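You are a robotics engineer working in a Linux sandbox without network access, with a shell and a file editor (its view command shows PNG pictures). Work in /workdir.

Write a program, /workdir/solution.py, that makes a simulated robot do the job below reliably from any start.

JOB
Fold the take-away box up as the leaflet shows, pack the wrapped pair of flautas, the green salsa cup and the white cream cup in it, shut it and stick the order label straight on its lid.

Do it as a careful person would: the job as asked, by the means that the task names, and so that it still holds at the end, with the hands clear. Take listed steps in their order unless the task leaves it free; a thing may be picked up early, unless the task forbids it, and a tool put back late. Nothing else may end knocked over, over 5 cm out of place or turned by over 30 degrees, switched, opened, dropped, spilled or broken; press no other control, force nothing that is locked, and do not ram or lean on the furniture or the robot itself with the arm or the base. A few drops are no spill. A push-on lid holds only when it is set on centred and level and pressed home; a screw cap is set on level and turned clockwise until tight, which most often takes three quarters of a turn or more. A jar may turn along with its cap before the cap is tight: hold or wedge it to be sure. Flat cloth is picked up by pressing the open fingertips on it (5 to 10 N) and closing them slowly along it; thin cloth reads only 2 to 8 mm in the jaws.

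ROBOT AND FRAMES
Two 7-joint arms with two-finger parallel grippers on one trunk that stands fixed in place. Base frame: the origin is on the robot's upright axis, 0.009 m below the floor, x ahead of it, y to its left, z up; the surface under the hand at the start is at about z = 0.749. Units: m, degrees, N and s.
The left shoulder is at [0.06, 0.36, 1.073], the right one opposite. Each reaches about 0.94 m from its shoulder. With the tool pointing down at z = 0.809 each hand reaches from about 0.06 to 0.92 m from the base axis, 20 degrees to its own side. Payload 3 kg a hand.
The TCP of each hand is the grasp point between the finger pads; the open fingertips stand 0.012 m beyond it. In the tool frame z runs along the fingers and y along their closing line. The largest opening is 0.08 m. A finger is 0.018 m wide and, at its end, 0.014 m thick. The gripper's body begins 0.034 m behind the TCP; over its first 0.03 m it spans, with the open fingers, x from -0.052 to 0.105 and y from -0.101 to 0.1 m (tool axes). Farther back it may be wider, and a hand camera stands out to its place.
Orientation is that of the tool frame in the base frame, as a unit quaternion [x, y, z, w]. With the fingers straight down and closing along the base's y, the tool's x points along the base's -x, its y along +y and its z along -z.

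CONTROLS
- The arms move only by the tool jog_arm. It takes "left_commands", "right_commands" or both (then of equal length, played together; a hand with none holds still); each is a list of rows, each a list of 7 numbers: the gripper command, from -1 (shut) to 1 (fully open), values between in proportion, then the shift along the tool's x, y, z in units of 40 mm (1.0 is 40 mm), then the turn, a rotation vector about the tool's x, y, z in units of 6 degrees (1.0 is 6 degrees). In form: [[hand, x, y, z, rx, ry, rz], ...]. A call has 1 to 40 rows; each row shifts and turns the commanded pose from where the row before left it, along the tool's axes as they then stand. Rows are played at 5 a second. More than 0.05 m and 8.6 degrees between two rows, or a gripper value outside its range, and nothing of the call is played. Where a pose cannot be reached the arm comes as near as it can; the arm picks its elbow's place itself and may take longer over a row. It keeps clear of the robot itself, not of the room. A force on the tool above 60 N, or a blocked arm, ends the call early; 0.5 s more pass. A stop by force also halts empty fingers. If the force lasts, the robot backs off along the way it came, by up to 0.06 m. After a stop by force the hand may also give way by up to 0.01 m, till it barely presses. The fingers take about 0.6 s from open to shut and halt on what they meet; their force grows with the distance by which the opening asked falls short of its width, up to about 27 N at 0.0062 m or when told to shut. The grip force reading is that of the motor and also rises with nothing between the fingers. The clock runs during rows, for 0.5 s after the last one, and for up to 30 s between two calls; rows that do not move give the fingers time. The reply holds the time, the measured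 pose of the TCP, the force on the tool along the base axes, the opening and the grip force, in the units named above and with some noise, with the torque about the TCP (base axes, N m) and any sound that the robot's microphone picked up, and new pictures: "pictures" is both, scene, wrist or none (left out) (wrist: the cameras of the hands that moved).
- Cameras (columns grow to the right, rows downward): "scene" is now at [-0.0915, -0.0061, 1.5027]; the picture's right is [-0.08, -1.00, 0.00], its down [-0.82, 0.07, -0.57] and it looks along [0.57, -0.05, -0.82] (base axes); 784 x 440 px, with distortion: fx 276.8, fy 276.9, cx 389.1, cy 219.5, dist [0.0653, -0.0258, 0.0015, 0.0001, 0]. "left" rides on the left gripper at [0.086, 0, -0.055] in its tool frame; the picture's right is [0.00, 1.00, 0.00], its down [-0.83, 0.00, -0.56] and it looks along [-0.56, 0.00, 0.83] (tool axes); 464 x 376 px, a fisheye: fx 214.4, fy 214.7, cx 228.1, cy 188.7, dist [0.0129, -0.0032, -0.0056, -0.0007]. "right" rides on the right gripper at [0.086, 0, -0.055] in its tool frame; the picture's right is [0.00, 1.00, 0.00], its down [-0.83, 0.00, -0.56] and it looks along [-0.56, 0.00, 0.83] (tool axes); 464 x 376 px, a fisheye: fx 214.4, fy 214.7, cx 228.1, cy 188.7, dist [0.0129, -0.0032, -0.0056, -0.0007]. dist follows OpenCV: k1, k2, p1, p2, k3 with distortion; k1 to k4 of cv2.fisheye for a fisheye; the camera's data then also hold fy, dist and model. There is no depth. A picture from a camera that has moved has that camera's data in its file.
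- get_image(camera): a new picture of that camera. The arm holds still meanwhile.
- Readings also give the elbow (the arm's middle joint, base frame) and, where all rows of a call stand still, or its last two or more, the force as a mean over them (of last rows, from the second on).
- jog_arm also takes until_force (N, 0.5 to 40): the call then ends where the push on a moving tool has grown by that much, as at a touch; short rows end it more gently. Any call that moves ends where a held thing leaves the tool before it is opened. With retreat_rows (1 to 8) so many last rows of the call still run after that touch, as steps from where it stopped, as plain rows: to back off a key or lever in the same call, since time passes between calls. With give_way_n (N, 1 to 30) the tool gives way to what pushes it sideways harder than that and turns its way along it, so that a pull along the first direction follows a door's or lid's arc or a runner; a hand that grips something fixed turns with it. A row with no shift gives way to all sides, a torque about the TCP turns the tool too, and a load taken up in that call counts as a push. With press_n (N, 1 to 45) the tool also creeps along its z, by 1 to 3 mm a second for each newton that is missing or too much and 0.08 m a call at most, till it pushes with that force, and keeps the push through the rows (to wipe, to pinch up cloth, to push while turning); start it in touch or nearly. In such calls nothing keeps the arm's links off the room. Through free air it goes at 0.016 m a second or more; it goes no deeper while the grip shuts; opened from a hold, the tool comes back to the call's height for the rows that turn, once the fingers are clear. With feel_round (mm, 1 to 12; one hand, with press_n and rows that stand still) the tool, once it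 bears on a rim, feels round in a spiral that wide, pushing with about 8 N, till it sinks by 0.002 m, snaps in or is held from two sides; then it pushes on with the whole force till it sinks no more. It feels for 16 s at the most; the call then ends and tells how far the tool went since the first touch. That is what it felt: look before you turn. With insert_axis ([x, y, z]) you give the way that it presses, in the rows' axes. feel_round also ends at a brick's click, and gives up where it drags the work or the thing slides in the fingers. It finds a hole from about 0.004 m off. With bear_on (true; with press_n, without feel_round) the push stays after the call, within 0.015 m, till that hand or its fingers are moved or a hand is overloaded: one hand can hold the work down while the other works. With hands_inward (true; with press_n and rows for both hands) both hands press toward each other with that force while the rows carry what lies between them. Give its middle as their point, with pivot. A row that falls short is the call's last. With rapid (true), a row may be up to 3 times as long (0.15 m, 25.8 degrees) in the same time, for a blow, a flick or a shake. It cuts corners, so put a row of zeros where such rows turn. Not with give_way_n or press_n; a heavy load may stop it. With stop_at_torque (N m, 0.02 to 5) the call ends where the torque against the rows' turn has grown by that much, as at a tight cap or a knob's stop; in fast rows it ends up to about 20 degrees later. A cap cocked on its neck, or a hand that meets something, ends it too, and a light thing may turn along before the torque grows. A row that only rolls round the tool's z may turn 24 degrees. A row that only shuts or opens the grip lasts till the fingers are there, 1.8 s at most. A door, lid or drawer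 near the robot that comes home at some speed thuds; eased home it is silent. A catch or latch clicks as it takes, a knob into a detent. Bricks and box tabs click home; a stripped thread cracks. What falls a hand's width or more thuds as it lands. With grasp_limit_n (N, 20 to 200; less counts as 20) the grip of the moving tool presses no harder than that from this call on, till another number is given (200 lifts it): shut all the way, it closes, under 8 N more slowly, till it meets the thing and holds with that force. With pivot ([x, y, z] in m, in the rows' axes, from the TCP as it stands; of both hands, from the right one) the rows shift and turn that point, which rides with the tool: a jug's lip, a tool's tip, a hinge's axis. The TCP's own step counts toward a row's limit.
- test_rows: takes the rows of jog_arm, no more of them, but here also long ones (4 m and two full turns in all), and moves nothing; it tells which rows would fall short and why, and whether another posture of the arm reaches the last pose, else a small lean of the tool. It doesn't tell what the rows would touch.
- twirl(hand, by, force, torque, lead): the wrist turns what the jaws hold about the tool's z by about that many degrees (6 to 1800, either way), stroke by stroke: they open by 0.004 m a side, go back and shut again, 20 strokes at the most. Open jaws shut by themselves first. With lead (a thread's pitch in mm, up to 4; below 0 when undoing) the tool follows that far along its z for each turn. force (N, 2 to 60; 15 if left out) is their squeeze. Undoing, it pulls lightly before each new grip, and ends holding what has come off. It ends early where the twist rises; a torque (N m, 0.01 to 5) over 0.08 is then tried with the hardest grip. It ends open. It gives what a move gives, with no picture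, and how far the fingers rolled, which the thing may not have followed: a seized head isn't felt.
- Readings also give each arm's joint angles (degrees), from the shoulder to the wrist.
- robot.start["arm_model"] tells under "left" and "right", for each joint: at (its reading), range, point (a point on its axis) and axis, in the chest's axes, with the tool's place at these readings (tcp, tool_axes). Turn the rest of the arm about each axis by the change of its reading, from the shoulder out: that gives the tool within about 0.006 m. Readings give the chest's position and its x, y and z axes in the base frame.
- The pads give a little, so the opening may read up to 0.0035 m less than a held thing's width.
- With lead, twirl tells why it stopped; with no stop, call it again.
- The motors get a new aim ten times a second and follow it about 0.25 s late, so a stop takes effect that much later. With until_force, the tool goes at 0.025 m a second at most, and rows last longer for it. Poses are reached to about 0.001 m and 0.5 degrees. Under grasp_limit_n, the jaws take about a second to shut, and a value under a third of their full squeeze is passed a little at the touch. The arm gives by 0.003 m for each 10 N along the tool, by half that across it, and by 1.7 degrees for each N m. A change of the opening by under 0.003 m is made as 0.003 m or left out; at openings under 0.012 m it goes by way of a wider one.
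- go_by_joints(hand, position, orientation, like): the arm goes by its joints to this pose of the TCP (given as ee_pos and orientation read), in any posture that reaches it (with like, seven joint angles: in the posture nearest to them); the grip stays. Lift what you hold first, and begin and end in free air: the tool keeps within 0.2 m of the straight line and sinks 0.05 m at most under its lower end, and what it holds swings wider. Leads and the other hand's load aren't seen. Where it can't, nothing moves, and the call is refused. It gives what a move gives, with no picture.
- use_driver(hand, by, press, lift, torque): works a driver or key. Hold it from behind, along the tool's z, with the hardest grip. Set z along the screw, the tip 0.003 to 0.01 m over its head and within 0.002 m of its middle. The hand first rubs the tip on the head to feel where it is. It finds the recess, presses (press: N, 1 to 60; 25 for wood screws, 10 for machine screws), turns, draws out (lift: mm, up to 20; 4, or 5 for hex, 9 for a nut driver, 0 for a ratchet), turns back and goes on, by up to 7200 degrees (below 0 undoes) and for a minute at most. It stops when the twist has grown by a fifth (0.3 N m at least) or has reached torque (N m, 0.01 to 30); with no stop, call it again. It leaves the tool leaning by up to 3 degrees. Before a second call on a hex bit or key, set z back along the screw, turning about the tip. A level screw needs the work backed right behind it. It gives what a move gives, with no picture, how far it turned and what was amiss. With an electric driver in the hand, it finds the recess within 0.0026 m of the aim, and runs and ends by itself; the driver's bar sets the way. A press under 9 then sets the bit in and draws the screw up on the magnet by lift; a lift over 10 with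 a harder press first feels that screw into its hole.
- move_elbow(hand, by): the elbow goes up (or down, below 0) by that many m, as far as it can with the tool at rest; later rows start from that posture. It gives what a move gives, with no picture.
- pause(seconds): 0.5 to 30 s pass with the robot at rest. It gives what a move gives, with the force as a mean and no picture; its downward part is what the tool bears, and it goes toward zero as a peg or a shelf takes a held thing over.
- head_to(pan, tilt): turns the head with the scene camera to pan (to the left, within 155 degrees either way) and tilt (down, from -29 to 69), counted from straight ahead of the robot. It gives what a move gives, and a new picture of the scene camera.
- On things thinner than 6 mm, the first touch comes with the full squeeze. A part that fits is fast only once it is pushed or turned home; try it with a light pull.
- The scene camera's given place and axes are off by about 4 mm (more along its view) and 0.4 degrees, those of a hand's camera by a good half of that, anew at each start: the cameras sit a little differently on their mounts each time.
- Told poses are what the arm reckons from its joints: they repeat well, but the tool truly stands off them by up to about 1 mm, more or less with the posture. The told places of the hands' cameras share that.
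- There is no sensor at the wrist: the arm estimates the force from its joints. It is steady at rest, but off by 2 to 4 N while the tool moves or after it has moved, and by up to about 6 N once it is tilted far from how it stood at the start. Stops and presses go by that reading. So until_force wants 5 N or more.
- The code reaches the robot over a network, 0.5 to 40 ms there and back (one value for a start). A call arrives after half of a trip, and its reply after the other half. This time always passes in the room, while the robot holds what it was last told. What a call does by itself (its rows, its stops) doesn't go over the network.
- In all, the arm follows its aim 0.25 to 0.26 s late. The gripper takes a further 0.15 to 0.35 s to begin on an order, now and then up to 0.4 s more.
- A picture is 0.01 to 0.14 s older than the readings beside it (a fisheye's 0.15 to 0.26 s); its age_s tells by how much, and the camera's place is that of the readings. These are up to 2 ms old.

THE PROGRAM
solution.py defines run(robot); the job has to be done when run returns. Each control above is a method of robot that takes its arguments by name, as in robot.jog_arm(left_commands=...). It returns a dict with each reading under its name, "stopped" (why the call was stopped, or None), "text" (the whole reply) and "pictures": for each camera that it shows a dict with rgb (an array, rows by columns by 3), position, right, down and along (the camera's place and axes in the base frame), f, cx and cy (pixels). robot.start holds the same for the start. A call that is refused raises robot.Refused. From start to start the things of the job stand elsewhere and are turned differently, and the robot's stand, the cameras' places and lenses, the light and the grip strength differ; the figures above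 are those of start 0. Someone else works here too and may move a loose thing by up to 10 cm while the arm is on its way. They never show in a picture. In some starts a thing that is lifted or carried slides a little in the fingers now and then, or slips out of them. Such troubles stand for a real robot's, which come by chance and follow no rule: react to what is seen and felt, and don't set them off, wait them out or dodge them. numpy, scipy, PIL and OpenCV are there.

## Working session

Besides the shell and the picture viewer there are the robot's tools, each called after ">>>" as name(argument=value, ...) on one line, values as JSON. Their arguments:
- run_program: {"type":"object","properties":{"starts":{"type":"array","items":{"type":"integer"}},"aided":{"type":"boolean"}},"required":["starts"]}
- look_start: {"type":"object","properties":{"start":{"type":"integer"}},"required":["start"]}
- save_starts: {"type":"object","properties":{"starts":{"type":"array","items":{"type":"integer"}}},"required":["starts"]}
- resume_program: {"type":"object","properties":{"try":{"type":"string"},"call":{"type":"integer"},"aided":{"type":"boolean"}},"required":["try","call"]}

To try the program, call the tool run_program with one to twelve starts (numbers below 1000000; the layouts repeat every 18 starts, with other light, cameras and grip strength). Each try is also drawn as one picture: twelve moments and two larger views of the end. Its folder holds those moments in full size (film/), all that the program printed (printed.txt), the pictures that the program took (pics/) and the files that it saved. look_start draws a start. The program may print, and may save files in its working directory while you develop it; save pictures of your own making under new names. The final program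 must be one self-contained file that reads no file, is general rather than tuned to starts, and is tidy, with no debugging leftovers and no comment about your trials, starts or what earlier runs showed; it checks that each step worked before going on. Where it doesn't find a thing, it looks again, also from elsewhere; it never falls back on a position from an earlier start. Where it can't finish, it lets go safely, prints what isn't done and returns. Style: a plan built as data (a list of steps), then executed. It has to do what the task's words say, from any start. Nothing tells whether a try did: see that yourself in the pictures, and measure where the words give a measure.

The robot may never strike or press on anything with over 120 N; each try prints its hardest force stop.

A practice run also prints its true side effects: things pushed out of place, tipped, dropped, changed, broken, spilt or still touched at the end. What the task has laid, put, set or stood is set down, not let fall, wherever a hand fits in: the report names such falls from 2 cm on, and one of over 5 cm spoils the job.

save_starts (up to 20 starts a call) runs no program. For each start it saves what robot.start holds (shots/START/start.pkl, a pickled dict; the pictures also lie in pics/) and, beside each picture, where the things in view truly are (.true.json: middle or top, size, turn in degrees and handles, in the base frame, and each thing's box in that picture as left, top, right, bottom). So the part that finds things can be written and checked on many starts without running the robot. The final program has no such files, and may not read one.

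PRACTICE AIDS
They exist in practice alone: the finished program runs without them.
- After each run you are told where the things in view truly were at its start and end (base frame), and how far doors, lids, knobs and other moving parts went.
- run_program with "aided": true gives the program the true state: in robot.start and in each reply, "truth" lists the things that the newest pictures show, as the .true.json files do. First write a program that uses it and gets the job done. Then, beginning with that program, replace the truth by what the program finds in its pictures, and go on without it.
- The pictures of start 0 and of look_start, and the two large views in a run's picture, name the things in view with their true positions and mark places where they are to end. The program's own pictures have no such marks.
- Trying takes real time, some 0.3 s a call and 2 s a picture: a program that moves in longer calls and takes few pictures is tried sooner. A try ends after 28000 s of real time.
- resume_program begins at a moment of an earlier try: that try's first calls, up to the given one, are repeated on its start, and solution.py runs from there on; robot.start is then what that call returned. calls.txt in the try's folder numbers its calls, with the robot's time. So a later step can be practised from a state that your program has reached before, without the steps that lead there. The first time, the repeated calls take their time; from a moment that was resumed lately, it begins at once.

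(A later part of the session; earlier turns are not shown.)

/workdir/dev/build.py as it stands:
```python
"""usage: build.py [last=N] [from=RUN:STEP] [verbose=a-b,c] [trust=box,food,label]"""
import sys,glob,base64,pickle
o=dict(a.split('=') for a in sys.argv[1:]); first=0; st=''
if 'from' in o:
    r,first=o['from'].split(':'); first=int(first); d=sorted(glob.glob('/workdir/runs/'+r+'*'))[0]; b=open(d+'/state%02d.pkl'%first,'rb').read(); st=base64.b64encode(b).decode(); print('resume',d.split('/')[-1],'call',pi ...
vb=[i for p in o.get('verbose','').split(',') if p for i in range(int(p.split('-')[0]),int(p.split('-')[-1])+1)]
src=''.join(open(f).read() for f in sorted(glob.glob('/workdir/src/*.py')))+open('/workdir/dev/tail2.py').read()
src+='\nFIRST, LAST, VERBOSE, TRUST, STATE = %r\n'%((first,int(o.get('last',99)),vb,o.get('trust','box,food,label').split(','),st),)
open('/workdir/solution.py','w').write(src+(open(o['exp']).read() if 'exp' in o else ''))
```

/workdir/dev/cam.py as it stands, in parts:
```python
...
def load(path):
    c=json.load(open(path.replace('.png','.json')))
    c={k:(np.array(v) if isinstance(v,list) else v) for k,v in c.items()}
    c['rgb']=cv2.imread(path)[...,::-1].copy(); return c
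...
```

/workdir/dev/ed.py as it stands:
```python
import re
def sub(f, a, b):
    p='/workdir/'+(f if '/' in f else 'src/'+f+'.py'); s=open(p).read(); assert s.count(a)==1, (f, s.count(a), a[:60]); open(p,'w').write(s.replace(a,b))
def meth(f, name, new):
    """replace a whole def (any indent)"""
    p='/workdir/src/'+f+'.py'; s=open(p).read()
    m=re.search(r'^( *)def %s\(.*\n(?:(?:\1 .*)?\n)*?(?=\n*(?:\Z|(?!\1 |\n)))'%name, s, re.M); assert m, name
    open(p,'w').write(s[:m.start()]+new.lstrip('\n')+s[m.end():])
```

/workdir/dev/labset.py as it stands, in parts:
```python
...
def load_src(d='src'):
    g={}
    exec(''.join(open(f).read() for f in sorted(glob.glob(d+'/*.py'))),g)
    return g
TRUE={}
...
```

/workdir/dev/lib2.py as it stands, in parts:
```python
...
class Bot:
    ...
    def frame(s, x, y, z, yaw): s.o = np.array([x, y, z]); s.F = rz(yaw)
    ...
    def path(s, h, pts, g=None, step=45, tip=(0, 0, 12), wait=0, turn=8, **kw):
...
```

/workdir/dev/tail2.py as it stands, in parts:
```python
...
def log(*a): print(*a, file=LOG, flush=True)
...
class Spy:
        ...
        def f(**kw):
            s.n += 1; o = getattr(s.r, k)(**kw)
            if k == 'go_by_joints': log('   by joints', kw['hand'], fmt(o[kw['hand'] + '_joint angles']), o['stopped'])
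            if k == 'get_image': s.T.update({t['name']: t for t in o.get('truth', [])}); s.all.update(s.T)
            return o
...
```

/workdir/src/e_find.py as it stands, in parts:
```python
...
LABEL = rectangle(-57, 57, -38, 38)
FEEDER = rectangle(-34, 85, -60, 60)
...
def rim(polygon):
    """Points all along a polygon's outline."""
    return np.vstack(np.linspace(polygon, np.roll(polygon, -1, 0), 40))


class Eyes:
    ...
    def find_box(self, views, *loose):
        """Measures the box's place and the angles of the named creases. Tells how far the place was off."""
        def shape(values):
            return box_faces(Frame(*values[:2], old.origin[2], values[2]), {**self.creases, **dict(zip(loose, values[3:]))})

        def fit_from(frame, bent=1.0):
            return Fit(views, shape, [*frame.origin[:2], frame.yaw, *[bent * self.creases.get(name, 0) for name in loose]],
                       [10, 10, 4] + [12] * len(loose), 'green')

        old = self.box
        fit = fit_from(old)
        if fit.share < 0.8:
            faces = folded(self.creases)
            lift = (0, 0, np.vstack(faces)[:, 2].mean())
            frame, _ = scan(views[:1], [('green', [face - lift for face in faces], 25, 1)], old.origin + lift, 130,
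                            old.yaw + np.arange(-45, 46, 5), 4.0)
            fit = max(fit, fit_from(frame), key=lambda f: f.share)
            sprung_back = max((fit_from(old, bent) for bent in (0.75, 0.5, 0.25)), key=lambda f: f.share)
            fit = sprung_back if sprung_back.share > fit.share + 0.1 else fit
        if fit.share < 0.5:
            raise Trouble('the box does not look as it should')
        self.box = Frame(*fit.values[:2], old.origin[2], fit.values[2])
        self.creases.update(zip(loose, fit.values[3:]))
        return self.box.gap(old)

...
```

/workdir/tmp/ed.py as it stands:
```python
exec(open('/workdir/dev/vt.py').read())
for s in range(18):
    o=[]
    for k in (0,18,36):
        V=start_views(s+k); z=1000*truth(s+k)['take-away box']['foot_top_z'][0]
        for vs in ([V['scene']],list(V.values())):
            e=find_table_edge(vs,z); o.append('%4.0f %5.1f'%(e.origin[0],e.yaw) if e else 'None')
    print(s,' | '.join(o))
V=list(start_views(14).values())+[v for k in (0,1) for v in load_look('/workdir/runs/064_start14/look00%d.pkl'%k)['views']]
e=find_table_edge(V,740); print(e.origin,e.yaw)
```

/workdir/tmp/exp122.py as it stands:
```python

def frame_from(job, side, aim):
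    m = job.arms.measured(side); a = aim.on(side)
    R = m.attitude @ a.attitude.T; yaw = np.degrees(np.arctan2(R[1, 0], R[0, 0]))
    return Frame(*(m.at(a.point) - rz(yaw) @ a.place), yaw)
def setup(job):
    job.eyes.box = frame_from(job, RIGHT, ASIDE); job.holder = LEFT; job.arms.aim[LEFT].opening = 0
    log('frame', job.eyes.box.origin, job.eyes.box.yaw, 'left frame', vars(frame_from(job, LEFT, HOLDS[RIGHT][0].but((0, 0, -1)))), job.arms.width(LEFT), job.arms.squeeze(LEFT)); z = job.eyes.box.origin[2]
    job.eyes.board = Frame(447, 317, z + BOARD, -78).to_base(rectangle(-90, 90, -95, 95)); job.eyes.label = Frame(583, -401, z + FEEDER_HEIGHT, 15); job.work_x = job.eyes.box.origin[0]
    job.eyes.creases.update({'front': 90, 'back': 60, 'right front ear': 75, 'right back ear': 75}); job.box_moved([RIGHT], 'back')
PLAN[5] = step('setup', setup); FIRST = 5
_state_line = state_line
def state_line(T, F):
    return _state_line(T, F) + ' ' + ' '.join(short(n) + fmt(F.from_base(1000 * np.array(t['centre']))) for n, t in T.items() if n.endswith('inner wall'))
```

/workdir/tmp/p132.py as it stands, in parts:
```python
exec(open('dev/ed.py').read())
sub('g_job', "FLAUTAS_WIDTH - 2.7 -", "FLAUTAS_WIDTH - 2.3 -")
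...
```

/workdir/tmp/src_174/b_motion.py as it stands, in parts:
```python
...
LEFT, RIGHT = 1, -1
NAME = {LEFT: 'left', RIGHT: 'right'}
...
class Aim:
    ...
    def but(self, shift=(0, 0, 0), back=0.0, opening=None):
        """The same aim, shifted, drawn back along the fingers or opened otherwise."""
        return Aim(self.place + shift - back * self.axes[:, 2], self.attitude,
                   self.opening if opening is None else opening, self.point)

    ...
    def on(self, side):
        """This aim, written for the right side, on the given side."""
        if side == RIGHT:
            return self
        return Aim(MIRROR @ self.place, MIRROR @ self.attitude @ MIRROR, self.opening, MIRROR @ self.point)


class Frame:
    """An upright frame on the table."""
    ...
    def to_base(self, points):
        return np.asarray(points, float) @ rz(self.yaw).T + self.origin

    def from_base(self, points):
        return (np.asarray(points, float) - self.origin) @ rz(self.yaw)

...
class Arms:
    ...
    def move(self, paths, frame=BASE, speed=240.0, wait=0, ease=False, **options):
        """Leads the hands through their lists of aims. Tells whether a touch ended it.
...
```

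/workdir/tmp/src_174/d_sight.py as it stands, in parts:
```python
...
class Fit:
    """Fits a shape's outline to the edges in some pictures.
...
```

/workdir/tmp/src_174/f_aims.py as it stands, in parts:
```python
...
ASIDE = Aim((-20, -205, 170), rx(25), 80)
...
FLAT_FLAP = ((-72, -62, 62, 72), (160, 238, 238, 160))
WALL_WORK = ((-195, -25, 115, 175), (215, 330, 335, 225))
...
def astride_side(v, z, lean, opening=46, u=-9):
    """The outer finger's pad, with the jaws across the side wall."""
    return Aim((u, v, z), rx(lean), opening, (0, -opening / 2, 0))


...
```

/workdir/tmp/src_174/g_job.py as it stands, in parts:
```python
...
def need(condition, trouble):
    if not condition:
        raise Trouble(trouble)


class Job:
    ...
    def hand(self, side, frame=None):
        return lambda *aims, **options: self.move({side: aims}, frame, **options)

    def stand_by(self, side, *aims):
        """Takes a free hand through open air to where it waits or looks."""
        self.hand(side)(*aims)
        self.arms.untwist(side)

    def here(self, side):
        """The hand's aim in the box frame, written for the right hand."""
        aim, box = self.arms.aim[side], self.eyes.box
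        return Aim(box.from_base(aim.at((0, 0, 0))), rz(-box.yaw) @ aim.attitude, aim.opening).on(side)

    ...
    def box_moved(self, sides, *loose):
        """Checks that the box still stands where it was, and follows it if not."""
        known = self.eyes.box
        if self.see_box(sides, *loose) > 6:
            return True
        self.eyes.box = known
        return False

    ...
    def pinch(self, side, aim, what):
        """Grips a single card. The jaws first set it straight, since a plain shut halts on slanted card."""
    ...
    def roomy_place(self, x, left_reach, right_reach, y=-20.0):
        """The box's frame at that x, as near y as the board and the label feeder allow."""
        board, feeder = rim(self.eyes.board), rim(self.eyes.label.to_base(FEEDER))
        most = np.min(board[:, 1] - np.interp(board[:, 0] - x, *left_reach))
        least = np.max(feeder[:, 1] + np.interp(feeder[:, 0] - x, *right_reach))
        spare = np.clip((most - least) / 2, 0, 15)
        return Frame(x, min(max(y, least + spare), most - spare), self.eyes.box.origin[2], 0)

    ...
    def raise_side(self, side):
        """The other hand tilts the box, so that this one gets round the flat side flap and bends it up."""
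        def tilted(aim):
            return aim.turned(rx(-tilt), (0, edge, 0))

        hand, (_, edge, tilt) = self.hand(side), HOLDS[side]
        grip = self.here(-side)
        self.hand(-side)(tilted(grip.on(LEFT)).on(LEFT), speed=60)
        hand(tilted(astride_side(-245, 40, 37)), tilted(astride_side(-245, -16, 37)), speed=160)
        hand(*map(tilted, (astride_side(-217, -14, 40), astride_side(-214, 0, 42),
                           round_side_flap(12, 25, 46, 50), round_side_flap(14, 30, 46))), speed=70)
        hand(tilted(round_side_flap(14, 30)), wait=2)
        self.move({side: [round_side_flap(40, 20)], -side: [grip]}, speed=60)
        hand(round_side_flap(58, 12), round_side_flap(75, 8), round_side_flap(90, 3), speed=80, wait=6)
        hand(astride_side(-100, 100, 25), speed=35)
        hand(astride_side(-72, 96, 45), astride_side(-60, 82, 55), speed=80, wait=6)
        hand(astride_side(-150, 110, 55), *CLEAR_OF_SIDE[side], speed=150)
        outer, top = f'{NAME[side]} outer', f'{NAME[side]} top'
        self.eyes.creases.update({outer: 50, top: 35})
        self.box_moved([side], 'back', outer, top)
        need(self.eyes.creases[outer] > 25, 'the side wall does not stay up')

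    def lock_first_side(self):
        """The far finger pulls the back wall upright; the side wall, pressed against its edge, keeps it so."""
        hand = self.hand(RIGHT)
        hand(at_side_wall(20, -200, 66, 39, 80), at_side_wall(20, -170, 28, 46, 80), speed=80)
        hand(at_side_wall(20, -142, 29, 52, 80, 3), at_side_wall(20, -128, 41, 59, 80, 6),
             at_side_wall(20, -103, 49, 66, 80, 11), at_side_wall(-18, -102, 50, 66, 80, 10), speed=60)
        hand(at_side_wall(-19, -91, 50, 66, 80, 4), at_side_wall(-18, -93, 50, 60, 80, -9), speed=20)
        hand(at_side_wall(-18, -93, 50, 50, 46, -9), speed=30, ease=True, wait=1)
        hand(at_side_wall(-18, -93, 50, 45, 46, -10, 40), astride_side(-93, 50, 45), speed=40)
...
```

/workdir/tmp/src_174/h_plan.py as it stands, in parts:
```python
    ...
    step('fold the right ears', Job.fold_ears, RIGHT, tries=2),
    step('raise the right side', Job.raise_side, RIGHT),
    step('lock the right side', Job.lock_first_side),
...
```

```bash
cd /workdir && cat > tmp/room.py <<'EOF'
exec(open('dev/labset.py').read().split("if __name__")[0])
g=load_src(); globals().update({k:v for k,v in g.items() if k not in('view',)})
import types
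for l in range(18):
    T=TRUE[l]; b=T['pink prep board']; lab=T['order label']; z=1000*b['foot_top_z'][0]
    ds=[d for d in sorted(glob.glob('runs/1[12]*_start*/log.txt')) if int(d.split('start')[1].split('/')[0])%18==l and os.path.exists(d[:-7]+'state06.pkl') and os.path.exists(d[:-7]+'state00.pkl')]
    import pickle
    n,S=pickle.load(open(ds[-1][:-7]+'state06.pkl','rb'))
    job=object.__new__(Job); job.eyes=types.SimpleNamespace(box=Frame(0,0,z,0),board=S[2]['board'],label=Frame(*1000*np.array(lab['centre']),lab['yaw']+90))
    F=job.roomy_place(S[0]['work_x'],FLAT_FLAP,WALL_WORK)
    fe=F.from_base(rim(job.eyes.label.to_base(FEEDER))); la=F.from_base(rim(job.eyes.label.to_base(LABEL))); bo=F.from_base(rim(job.eyes.board))
    m=lambda p,a,b,f: f(p[(p[:,0]>a)&(p[:,0]<b),1],initial=-999 if f is np.max else 999)
    print(l,np.round(F.origin),'feeder v',round(m(fe,-60,20,np.max)),'label v',round(m(la,-60,20,np.max)),'board v',round(m(bo,-62,62,np.min)))
EOF
python tmp/room.py; cat dev/fake.py | head -90; cat dev/dry.sh; grep -h -A3 "== . raise the right side" runs/*/log.txt | grep "::" | grep "L\[-6" | cut -c1-150 | head
```

```text
0 [416. -69. 749.] feeder v -339 label v -361 board v 239
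1 [ 450. -164.  741.] feeder v -337 label v -357 board v 248
2 [ 450. -207.  750.] feeder v -999 label v -364 board v 238
3 [450.  -6. 737.] feeder v -396 label v -427 board v 242
4 [450.  35. 744.] feeder v -347 label v -369 board v 248
5 [ 450. -121.  745.] feeder v -335 label v -359 board v 238
6 [437. -20. 731.] feeder v -343 label v -366 board v 274
7 [ 473. -139.  740.] feeder v -354 label v -369 board v 253
8 [450. -46. 749.] feeder v -358 label v -380 board v 253
9 [450.   5. 747.] feeder v -382 label v -407 board v 241
10 [451. -70. 739.] feeder v -376 label v -340 board v 241
11 [450. -20. 745.] feeder v -419 label v -444 board v 293
12 [502.  21. 733.] feeder v -999 label v -387 board v 238
13 [458.  67. 745.] feeder v -399 label v -424 board v 284
14 [450. -14. 740.] feeder v -999 label v -999 board v 238
15 [452. -63. 736.] feeder v -377 label v -379 board v 999
16 [ 450. -100.  736.] feeder v -380 label v -403 board v 253
17 [ 463. -130.  741.] feeder v -999 label v -999 board v 247
"""Offline dry run: kinematics, clearances and a sketch. usage: fake.py START [program]"""
import sys, pickle, json, glob, os, numpy as np, cv2
sys.path.insert(0,'/workdir/dev')
from kin import frames,to_q,to_read
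from scipy.spatial import cKDTree, ConvexHull
from scipy.spatial.transform import Rotation as Rot
def hull_pts(v,d=7):
    v=np.array(v,float); H=ConvexHull(v); out=[]
    for s in H.simplices:
        a,b,c=v[s]; n=int(max(np.linalg.norm(b-a),np.linalg.norm(c-a),np.linalg.norm(c-b))/d)+1
        i,j=np.meshgrid(np.arange(n+1),np.arange(n+1)); m=i+j<=n
        out.append(a+np.outer(i[m]/n,b-a)+np.outer(j[m]/n,c-a))
    p=np.vstack([v]+out); _,k=np.unique(np.round(p/(d*.7)),axis=0,return_index=True); return np.vstack([v,p[k]])
def slab(*lv): return [(x,y,-up) for up,x0,x1,y0,y1 in lv for x in (x0,x1) for y in (y0,y1)]
def cyl(r,u0,u1): return [(r*np.cos(a),r*np.sin(a),-u) for a in np.arange(16)*np.pi/8 for u in (u0,u1)]
BLOCK_Y=float(os.environ.get('BY',35))
PARTS={'body':hull_pts(slab((46,-15,15,-98,98),(62,-21,21,-102,102),(100,-28,28,-98,98),(112,-28,28,-85,85))),
 'block':hull_pts(slab((50,-52,-28,-BLOCK_Y,BLOCK_Y),(95,-52,-28,-BLOCK_Y,BLOCK_Y))),
 'cam':hull_pts(slab((57,80,100,-15,15),(75,70,110,-15,15),(95,80,100,-15,15))),
 'stalk':hull_pts(slab((76,70,80,-10,10),(90,70,80,-10,10),(98,25,30,-10,10),(112,25,30,-10,10))),
 'wrist':hull_pts(cyl(44,112,200),10)}
FINGER=hull_pts(slab((0,-9,9,0,13.5),(37,-10,10,0,25),(50,-10,10,0,25)),3)
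def hand_parts(w):
    return dict(PARTS,fA=FINGER+[0,w/2,0],fB=FINGER*[1,-1,1]-[0,w/2,0])
def capsules(h,T):
    P=lambda k,*p:T[k][:3,:3]@np.array(p,float)+1000*T[k][:3,3]
    pr=(0,-60,-120) if h=='right' else (60,0,-120)
    return {'up':(P(3,0,0,-316),P(3,0,0,-70),62),'elb':(P(4,0,0,-60),P(4,0,0,60),60),'fore':(P(5,0,0,-340),P(5,0,0,-210),58),
      'fore2':(P(5,0,60,-200),P(5,0,90,-30),36),'w5':(P(5,0,0,0),P(5,0,82,0),48),'w7':(P(7,0,0,-42),P(7,0,0,60),46),'knob':(P(8,0,0,-120),P(8,*pr),28)}
def cap_pts(c):
    return {k:(a+np.linspace(0,1,12)[:,None]*(b-a),r) for k,(a,b,r) in c.items()}
class Fake:
    fake=True
    class Refused(Exception): pass
    def __init__(s,n,prog=None):
        s.start=pickle.load(open(f'/workdir/shots/{n%18}/start.pkl','rb')); s.prog=prog
        s.q={h:to_q(h,s.start[h+'_joint angles']) for h in ('left','right')}; s.home={h:s.q[h].copy() for h in s.q}
        s.lim={h:np.sort(np.stack([to_q(h,np.array(s.start['arm_model'][h]['range'])[:,k]) for k in (0,1)]),0) for h in s.q}
        s.cmd={h:(np.array(s.start[h+'_ee_pos']),Rot.from_quat(s.start[h+'_orientation']).as_matrix()) for h in s.q}
        s.w={h:80. for h in s.q}; s.t=0; s.box=None; s.ang={}; s.snaps=[]; s.n=0; s.quiet=False; s.worst={}
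        th={}
        for f in sum([glob.glob(f'/workdir/shots/{n%18+k}/pics/*.true.json') for k in (36,18,0)],[]):
            for t in json.load(open(f))['things']: th[t['name']]=t
        s.th=th; s.start['truth']=list(th.values()); s.z=1000*th['take-away box']['foot_top_z'][0]
        def blk(c,yaw,size,z0,z1):
            v=np.array([(a*size[0]/2,b*size[1]/2,z) for a in (-1,1) for b in (-1,1) for z in (z0,z1)])
            return hull_pts(v)@Rot.from_euler('z',yaw,degrees=True).as_matrix().T+[c[0],c[1],s.z]
        l=th['order label']; a=np.radians(l['yaw']+90)
        s.obs={'feeder':blk(1000*np.array(l['centre'][:2])+28*np.array([np.cos(a),np.sin(a)]),l['yaw'],(120,120),0,75)}
        s.obs['food']=np.vstack([blk(1000*np.array(th[k]['centre']),th[k]['yaw'],1000*np.array(th[k]['size']),8,34) for k in ('wrapped pair of flautas','green salsa cup','white cream cup')])
        s.tree={k:cKDTree(v) for k,v in s.obs.items()}
    def ik(s,h,p,R):
        q=s.q[h].copy(); lo,hi=s.lim[h]+np.radians([[1],[-1]]); hi[3]=-np.radians(32)
        for it in range(40):
            T=frames(h,q); e=np.r_[p-T[8][:3,3],.3*Rot.from_matrix(R@T[8][:3,:3].T).as_rotvec()]
            if it>1 and np.linalg.norm(e)<2e-5: break
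            J=np.array([np.r_[np.cross(T[i][:3,2],T[8][:3,3]-T[i][:3,3]),.3*T[i][:3,2]] for i in range(1,8)]).T
            W=np.diag(np.clip(np.minimum(q-lo,hi-q)/.12,.02,1))
            Ji=W@J.T@np.linalg.inv(J@W@J.T+1e-5*np.eye(6))
            dq=Ji@e; dq*=min(1,.15/(np.abs(dq).max()+1e-9))
            q=np.clip(q+dq*(.4 if it<3 else 1)+(np.eye(7)-Ji@J)@(s.home[h]-q)*(.003 if it==0 else 0),lo,hi)
        s.q[h]=q; return np.linalg.norm(e)*1000
    def geo(s,h):
        T=frames(h,s.q[h]); R=T[8][:3,:3]; p=1000*T[8][:3,3]+12*R[:,2]
        g={k:(v@R.T+p,0) for k,v in hand_parts(s.w[h]).items()}; g.update(cap_pts(capsules(h,T))); return g
    def clear(s,m):
        G={h:s.geo(h) for h in s.q}
        def upd(k,d,what):
            if k not in m or d<m[k][0]: m[k]=(d,what)
        Rt={k:(cKDTree(p),r,p.mean(0),np.linalg.norm(p-p.mean(0),axis=1).max()) for k,(p,r) in G['right'].items()}
        for k,(p,r) in G['left'].items():
            c=p.mean(0); rad=np.linalg.norm(p-c,axis=1).max()
            for k2,(t,r2,c2,rad2) in Rt.items():
                if np.linalg.norm(c-c2)-rad-rad2-r-r2<60: upd('arms',t.query(p,distance_upper_bound=200)[0].min()-r-r2,k+'/'+k2)
        for h in G:
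            for k,(p,r) in G[h].items():
                if k[0]!='f' or k[1]=='o': upd('table',p[:,2].min()-r-s.z,h[0]+k)
                upd('platform',np.hypot(np.maximum(p[:,0]-167,0),np.maximum(p[:,2]-740,0)).min()-r,h[0]+k)
                if p[:,2].min()-r-s.z<110:
                    for o,t in s.tree.items(): upd(o,t.query(p,distance_upper_bound=100)[0].min()-r,h[0]+k)
            d=np.degrees(np.minimum(s.q[h]-s.lim[h][0],s.lim[h][1]-s.q[h])); upd('joint',d.min(),h[0]+str(d.argmin()+1))
    def jog_arm(s,left_commands=None,right_commands=None,**kw):
        C={h:c for h,c in (('left',left_commands),('right',right_commands)) if c}; m={}; s.n+=1; err=0
        for i in range(len(list(C.values())[0])):
            for h,c in C.items():
                r=np.array(c[i]); p,R=s.cmd[h]; assert np.linalg.norm(r[1:4])<=1.25 and abs(r[0])<=1
                s.cmd[h]=(p+R@r[1:4]*.04,R@Rot.from_rotvec(np.radians(6*r[4:])).as_matrix()); s.w[h]=40*(r[0]+1)
                err=max(err,s.ik(h,*s.cmd[h]))
            s.t+=.2; s.clear(m)
        s.t+=.5; lim=dict(arms=13,table=-7,feeder=12,food=8,joint=4,platform=10)
python /workdir/dev/fake.py "$@" | sed 's/[LR] \[[^]]*\]//g; s/ *w[0-9.]*\.[0-9]//g' | grep -v '^ *$' | tr '\n' '~' | sed 's/~   #/ #/g' | tr '~' '\n' | tr -s ' ' | grep -vE '^t[0-9]+[ ;]*$'
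 t124 L[-60 88 67] w2.7  :: box[-1 14 16] y-0 t14 BW=65 FW=75 RFE=76 LIW[1 213 19] RIW[-3 -185 16]
```

```bash
cd /workdir && diff -r tmp/src_174 src; python - <<'EOF'
exec(open('dev/ed.py').read())
sub('e_find',"""        def fit_from(frame, bent=1.0):
            return Fit(views, shape, [*frame.origin[:2], frame.yaw, *[bent * self.creases.get(name, 0) for name in loose]],
                       [10, 10, 4] + [12] * len(loose), 'green')
""","""        def fit_from(frame, bent=1.0, sprung=()):
            angles = [self.creases.get(name, 0) * (bent if name in sprung else 1) for name in loose]
            return Fit(views, shape, [*frame.origin[:2], frame.yaw, *angles], [10, 10, 4] + [12] * len(loose), 'green')
""")
sub('e_find',"""            sprung_back = max((fit_from(old, bent) for bent in (0.75, 0.5, 0.25)), key=lambda f: f.share)
""","""            sprung_back = max((fit_from(old, bent, sprung) for bent in (0.75, 0.5, 0.25, 0) for sprung in (loose, loose[1:])),
                              key=lambda f: f.share)
""")
sub('g_job',"""        grip = self.here(-side)
        self.hand(-side)(tilted(grip.on(LEFT)).on(LEFT), speed=60)
        hand(tilted(astride_side(-245, 40, 37)), tilted(astride_side(-245, -16, 37)), speed=160)
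""","""        grip, outer, top = self.here(-side), f'{NAME[side]} outer', f'{NAME[side]} top'
        self.hand(-side)(tilted(grip.on(LEFT)).on(LEFT), speed=60)
        if side == RIGHT and outer in self.eyes.creases:  # the flap was missed before
            self.scoop_right_flap()
        else:
            hand(tilted(astride_side(-245, 40, 37)), tilted(astride_side(-245, -16, 37)), speed=160)
""")
sub('g_job',"""        outer, top = f'{NAME[side]} outer', f'{NAME[side]} top'
        self.eyes.creases.update({outer: 50, top: 35})
        self.box_moved([side], 'back', outer, top)
        need(self.eyes.creases[outer] > 25, 'the side wall does not stay up')
""","""        self.eyes.creases.update({outer: 50, top: 35})
        self.box_moved([side], 'back', outer, top)
        need(self.eyes.creases[outer] > 25, 'the side wall does not stay up')

    def scoop_right_flap(self):
        \"\"\"Lifts the flap from the table up, since it hangs low where the card turns in the left hand's pinch.\"\"\"
        grip = self.here(LEFT)
        self.stand_by(RIGHT, ASIDE)
        self.move({RIGHT: [astride_side(-225, 130, 38, 80)], LEFT: [grip.but((0, 0, 14))]}, speed=120)
        self.hand(RIGHT)(astride_side(-225, 12, 38, 80), astride_side(-203, 12, 43, 80), speed=60)
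        self.move({RIGHT: [astride_side(-206, 74, 52)], LEFT: [grip]}, speed=40, ease=True)
""")
sub('h_plan',"Job.raise_side, RIGHT)","Job.raise_side, RIGHT, tries=2)")
EOF
python dev/build.py last=8 verbose=6 trust= exp=tmp/exp122.py
```

```text
(no output)
```

>>> resume_program(try="174_start122", call=79, aided=true)

```text
start 122: the program ran to its end; ended at 219 s after 79 calls; force stops 0; side effects: order box right side is still touched; order box right inner is still touched; picture: runs/176_start122/film.png
truly, at the start (base frame, m): take-away box middle [0.506, -0.002, 0.741], turned -96.0 degrees; wrapped pair of flautas middle [0.502, 0.328, 0.76], turned -78.0 degrees; take-away box inside top [0.509, -0.003, 0.743], turned -96.0 degrees; green salsa cup middle [0.4, 0.346, 0.76], turned -78.0 degrees; white cream cup middle [0.415, 0.272, 0.76], turned -78.0 degrees; order label middle [0.583, -0.401, 0.815], turned -75.0 degrees; take-away box right back ear middle [0.583, -0.134, 0.741], turned to 0.0 degrees (shut 90.0, open 0.0); take-away box right outer wall middle [0.491, -0.131, 0.741], turned to 0.0 degrees (shut 90.0, open 0.0); pink prep board middle [0.447, 0.317, 0.743], turned -78.0 degrees; take-away box right wall top middle [0.487, -0.166, 0.741], turned to 0.0 degrees (shut 90.0, open 0.0); take-away box right inner wall middle [0.483, -0.2, 0.741], turned to 0.0 degrees (shut 90.0, open 0.0); take-away box back wall middle [0.598, -0.013, 0.741], turned to -0.0 degrees (shut 90.0, open 0.0); take-away box left inner wall middle [0.528, 0.196, 0.741], turned to 0.0 degrees (shut 90.0, open 0.0); take-away box right lid wing middle [0.677, -0.133, 0.741], turned to 0.0 degrees (shut 90.0, open 0.0); take-away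 box right front ear middle [0.401, -0.113, 0.741], turned to -0.0 degrees (shut 90.0, open 0.0); take-away box left wall top middle [0.524, 0.162, 0.741], turned to 0.0 degrees (shut 90.0, open 0.0)
truly, at the end (base frame, m): take-away box middle [0.449, -0.071, 0.741], turned -91.0 degrees; wrapped pair of flautas middle [0.502, 0.328, 0.76], turned -78.0 degrees; take-away box inside top [0.453, -0.071, 0.743], turned -91.0 degrees; green salsa cup middle [0.4, 0.346, 0.76], turned -78.0 degrees; white cream cup middle [0.415, 0.272, 0.76], turned -78.0 degrees; order label middle [0.583, -0.401, 0.815], turned -75.0 degrees; take-away box right front ear middle [0.414, -0.166, 0.772], turned to 89.5 degrees (shut 90.0, open 0.0); take-away box right inner wall middle [0.448, -0.163, 0.774], turned to 91.7 degrees (shut 90.0, open 0.0); take-away box right outer wall middle [0.448, -0.17, 0.773], turned to 89.6 degrees (shut 90.0, open 0.0); take-away box right wall top middle [0.448, -0.166, 0.805], turned to 88.7 degrees (shut 90.0, open 0.0); take-away box right back ear middle [0.484, -0.167, 0.773], turned to 89.5 degrees (shut 90.0, open 0.0); take-away box front wall middle [0.388, -0.07, 0.773], turned to 89.6 degrees (shut 90.0, open 0.0); take-away box right lid wing middle [0.515, -0.182, 0.865], turned to 0.1 degrees (shut 90.0, open 0.0); take-away box back wall middle [0.512, -0.072, 0.773], turned to 87.7 degrees (shut 90.0, open 0.0); take-away box left front ear middle [0.389, 0.052, 0.772], turned to 0.0 degrees (shut 90.0, open 0.0); take-away box left inner wall middle [0.452, 0.128, 0.744], turned to 1.3 degrees (shut 90.0, open 0.0)
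truly, parts that move: take-away box right back ear turns from 90 (shut) to 0 (open) degrees: 0 at the start, 0 to 98.4 on the way, 89.5 at the end; take-away box right outer wall turns from 90 (shut) to 0 (open) degrees: 0 at the start, -0.1 to 90.7 on the way, 89.6 at the end; take-away box right wall top turns from 90 (shut) to 0 (open) degrees: 0 at the start, -0.7 to 98.3 on the way, 88.7 at the end; take-away box right inner wall turns from 90 (shut) to 0 (open) degrees: 0 at the start, -3.6 to 117.2 on the way, 91.7 at the end; take-away box back wall turns from 90 (shut) to 0 (open) degrees: -0 at the start, -0 to 87.7 on the way, 87.7 at the end; take-away box left inner wall turns from 90 (shut) to 0 (open) degrees: 0 at the start, 0 to 3.9 on the way, 1.3 at the end; take-away box right lid wing turns from 90 (shut) to 0 (open) degrees: 0 at the start, 0 to 0.1 on the way, 0.1 at the end; take-away box right front ear turns from 90 (shut) to 0 (open) degrees: -0 at the start, -0 to 98.5 on the way, 89.5 at the end
Trying to raise the right side: the side wall does not stay up
```

```bash
cd /workdir && tail -n +14 runs/176_start122/log.txt | cut -c1-190; cat src/*.py > solution.py
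```

```text
 t142 R[0 -215 130] w80.1  :: box[1 1 3] y-0 t0 BW=67 RBE=71 LIW[1 200 6] RIW[-0 -198 3]
   look 1 right box[1 1 3] y-0 t0 BW=67 RBE=71 LIW[1 200 6] RIW[-0 -198 3]
   box [452 -17 0] moved 4 err [ 0.8 -3.3 -0.9] BW 69/67 ROW -2/nan RWT 1/0
TROUBLE the side wall does not stay up
   look 2 left right box[1 1 3] y-0 t0 BW=67 RBE=71 LIW[1 200 6] RIW[-0 -198 3]
 t147 R[455 -261 909] w80.1  :: box[1 1 3] y-0 t0 BW=65 RFE=75 LIW[1 200 6] RIW[-0 -198 3]
 t148 L[-61 88 67] w2.9  :: box[-1 5 39] y-0 t14 BW=65 FW=81 LIW=4 LOW=2 LWT=4 RIW[-2 -190 77] LIW[2 202 10]
 t151 R[-20 -205 170] w80.1  :: box[-1 5 39] y-0 t14 FW=81 LIW=4 LOW=2 LWT=4 RFE=75 RIW[-2 -190 77] LIW[2 202 10]
 t152 R[-9 -225 130] w80.1 L[-61 88 81] w2.9  :: box[-2 4 46] y-0 t18 FW=74 LIW=4 LOW=2 LWT=4 RBE=71 RFE=75 RIW[-4 -192 84] LIW[1 200 17]
 t155 R[-9 -203 12] d[1 -8 0] w78.9 F[-0 -12 0]  :: box[-3 13 40] y-0 t18 FW=74 LIW=2 LOW=2 LWT=3 RBE=71 RFE=75 RIW=-4 RIW[-3 -184 66] LIW[-0 211 18]
 t157 R[-9 -206 74] w45.9 L[-61 88 67] w2.9  :: box[-1 6 35] y-0 t13 FW=80 LIW=3 LOW=2 LWT=3 RBE=71 RFE=75 RIW=2 ROW=5 RWT=2 RIW[-1 -188 76] LIW[3 204 11]
 t160 R[-5 -168 125] w46.1  :: box[-1 7 34] y-0 t13 FW=80 LIW=3 LOW=2 LWT=3 RBE=71 RFE=75 RIW=8 ROW=31 RWT=9 RIW[8 -161 119] LIW[2 205 12]
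 t161 R[-5 -168 125] w8.2  :: box[-1 7 35] y-0 t13 FW=80 LIW=3 LOW=2 LWT=3 RBE=71 RFE=75 RIW=7 ROW=31 RWT=8 RIW[8 -161 120] LIW[2 204 12]
 t162 R[-5 -165 71] w8.2 L[-61 77 36] d[1 -0 2] w2.9 F[-1 2 6]  :: box[3 2 3] y1 t1 BW=67 RBE=71 RFE=86 RIW=6 ROW=43 RWT=7 RIW[3 -165 75]
 t165 R[-5 -98 99] w8.2  :: box[2 1 3] y-0 t0 BW=64 RBE=88 RIW=4 ROW=88 RWT=5 RIW[2 -96 103]
 t167 R[-9 -100 100] w46.1  :: box[1 1 3] y-0 t0 BW=65 RBE=88 RIW=4 ROW=88 RWT=4 RIW[1 -98 103]
 t169 R[-9 -60 82] d[1 -4 3] w46.1 F[-4 -4 6]  :: box[3 5 2] y1 t0 BW=65 RBE=98 RFE=98 RIW=32 RWT=44 RIW[4 -57 77]
 t174 R[0 -215 130] w80.1  :: box[1 1 3] y-0 t0 BW=67 RBE=72 RIW=14 RWT=21 RIW[1 -146 86] LIW[2 200 6]
   look 3 right box[1 1 3] y-0 t0 BW=67 RBE=72 RIW=14 RWT=21 RIW[1 -146 86] LIW[2 200 6]
   box [451 -18 0] moved 4 err [ 0.4 -3.8 -0.7] BW 69/67 ROW 48/nan RWT 31/21
== 7 lock the right side @53
 t178 R[20 -170 28] w80.1  
 t181 R[-18 -102 50] w80.1  
 t183 R[-18 -93 50] d[-1 -3 -0] w79.9  
 t185 R[-18 -93 50] d[-0 -3 -0] w45.6  
 t188 R[-9 -93 50] d[-0 -2 -0] w46.4 g3  
 t191 R[-9 -93 46] d[0 -2 3] w46.2 F[-4 -7 10]  
 t194 R[-9 -94 25] d[1 -2 1] w29.6 g3 F[1 -4 7]  
 t198 R[-9 -96 28] d[0 -2 -0] w17.9 g4 F[4 -6 4]  
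 t199 R[-9 -96 28] d[1 -3 0] w11.1 g19 F[2 -7 1]  
 t201 R[-9 -95 28] d[1 -2 -0] w9.7 g14  
 t203 R[-9 -95 12] d[3 -1 10] w10.2 g15 F[-2 -10 29] heard: click, click 
 t204 R[-9 -95 9] d[3 -1 11] w10.0 g15 F[-2 -10 31]  
 t205 R[-9 -95 20] w10.0 g14  
 t206 R[-9 -94 20] d[1 -2 0] w13.4  
 t208 R[-9 -94 11] d[2 -0 8] w14.3 g5 F[-4 -6 22]  
 t209 R[-9 -94 19] w13.9 g4  
 t210 R[-9 -94 25] d[1 -2 -2] w24.7 g4 F[-0 -6 -2]  
== 8 change hands @72
 t212 R[-32 -95 27] w19.7  
 t213 R[-32 -95 27] w9.4 g43  
 t214 R[-32 -95 27] w9.4 g42  
 t215 L[-61 77 36] w50.2  
 t217 L[-61 158 119] w50.2  
 t218 R[-32 -95 27] w9.4 g43  
 t219 R[-32 -95 27] w9.4 g43  
END box[1 57 3] y1 t0 BW=65 RBE=72 RFE=98 RIW=14 RWT=21 LIW[-2 256 6] RIW[4 -90 86]
```

```bash
cd /workdir && sed "s/'front': 90, 'back': 60,/'front': 90, 'right outer': 0, 'back': 60,/" tmp/exp122.py > tmp/exp122b.py && python dev/build.py last=6 verbose=6 trust= exp=tmp/exp122b.py
```

```text
(no output)
```

>>> resume_program(try="174_start122", call=79, aided=true)

```text
start 122: the program ran to its end; ended at 180 s after 59 calls; force stops 0; side effects: order box front is still touched; picture: runs/177_start122/film.png
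truly, at the start (base frame, m): take-away box middle [0.506, -0.002, 0.741], turned -96.0 degrees; wrapped pair of flautas middle [0.502, 0.328, 0.76], turned -78.0 degrees; take-away box inside top [0.509, -0.003, 0.743], turned -96.0 degrees; green salsa cup middle [0.4, 0.346, 0.76], turned -78.0 degrees; white cream cup middle [0.415, 0.272, 0.76], turned -78.0 degrees; order label middle [0.583, -0.401, 0.815], turned -75.0 degrees; take-away box right back ear middle [0.583, -0.134, 0.741], turned to 0.0 degrees (shut 90.0, open 0.0); take-away box right outer wall middle [0.491, -0.131, 0.741], turned to 0.0 degrees (shut 90.0, open 0.0); pink prep board middle [0.447, 0.317, 0.743], turned -78.0 degrees; take-away box right wall top middle [0.487, -0.166, 0.741], turned to 0.0 degrees (shut 90.0, open 0.0); take-away box right inner wall middle [0.483, -0.2, 0.741], turned to 0.0 degrees (shut 90.0, open 0.0); take-away box back wall middle [0.598, -0.013, 0.741], turned to -0.0 degrees (shut 90.0, open 0.0); take-away box left inner wall middle [0.528, 0.196, 0.741], turned to 0.0 degrees (shut 90.0, open 0.0); take-away box right lid wing middle [0.677, -0.133, 0.741], turned to 0.0 degrees (shut 90.0, open 0.0); take-away box right front ear middle [0.401, -0.113, 0.741], turned to -0.0 degrees (shut 90.0, open 0.0); take-away box left wall top middle [0.524, 0.162, 0.741], turned to 0.0 degrees (shut 90.0, open 0.0)
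truly, at the end (base frame, m): take-away box middle [0.451, -0.014, 0.741], turned -89.0 degrees; wrapped pair of flautas middle [0.502, 0.328, 0.76], turned -78.0 degrees; take-away box inside top [0.455, -0.014, 0.743], turned -89.0 degrees; green salsa cup middle [0.4, 0.346, 0.76], turned -78.0 degrees; white cream cup middle [0.415, 0.272, 0.76], turned -78.0 degrees; order label middle [0.583, -0.401, 0.815], turned -75.0 degrees; take-away box left front ear middle [0.387, 0.107, 0.771], turned to -0.0 degrees (shut 90.0, open 0.0); take-away box front wall middle [0.389, -0.015, 0.772], turned to 89.1 degrees (shut 90.0, open 0.0); take-away box left outer wall middle [0.449, 0.116, 0.741], turned to 0.5 degrees (shut 90.0, open 0.0); take-away box right inner wall middle [0.453, -0.162, 0.824], turned to 12.8 degrees (shut 90.0, open 0.0); take-away box left wall top middle [0.448, 0.151, 0.742], turned to 1.2 degrees (shut 90.0, open 0.0); take-away box right wall top middle [0.453, -0.157, 0.791], turned to 21.5 degrees (shut 90.0, open 0.0); take-away box left inner wall middle [0.448, 0.185, 0.743], turned to 1.3 degrees (shut 90.0, open 0.0); take-away box right lid wing middle [0.566, -0.123, 0.854], turned to 0.1 degrees (shut 90.0, open 0.0); take-away box left back ear middle [0.523, 0.109, 0.769], turned to 0.1 degrees (shut 90.0, open 0.0); take-away box right back ear middle [0.503, -0.117, 0.78], turned to 71.5 degrees (shut 90.0, open 0.0)
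truly, parts that move: take-away box right back ear turns from 90 (shut) to 0 (open) degrees: 0 at the start, 0 to 98.1 on the way, 71.5 at the end; take-away box right outer wall turns from 90 (shut) to 0 (open) degrees: 0 at the start, -8.7 to 90.6 on the way, 90.6 at the end; take-away box right wall top turns from 90 (shut) to 0 (open) degrees: 0 at the start, -4.8 to 44.5 on the way, 21.5 at the end; take-away box right inner wall turns from 90 (shut) to 0 (open) degrees: 0 at the start, -4.2 to 30.4 on the way, 12.8 at the end; take-away box back wall turns from 90 (shut) to 0 (open) degrees: -0 at the start, -0 to 68.4 on the way, 65 at the end; take-away box left inner wall turns from 90 (shut) to 0 (open) degrees: 0 at the start, 0 to 3.8 on the way, 1.3 at the end; take-away box right lid wing turns from 90 (shut) to 0 (open) degrees: 0 at the start, 0 to 0.1 on the way, 0.1 at the end; take-away box right front ear turns from 90 (shut) to 0 (open) degrees: -0 at the start, -0 to 94.1 on the way, 94.1 at the end
Trying to raise the right side: the side wall does not stay up
```

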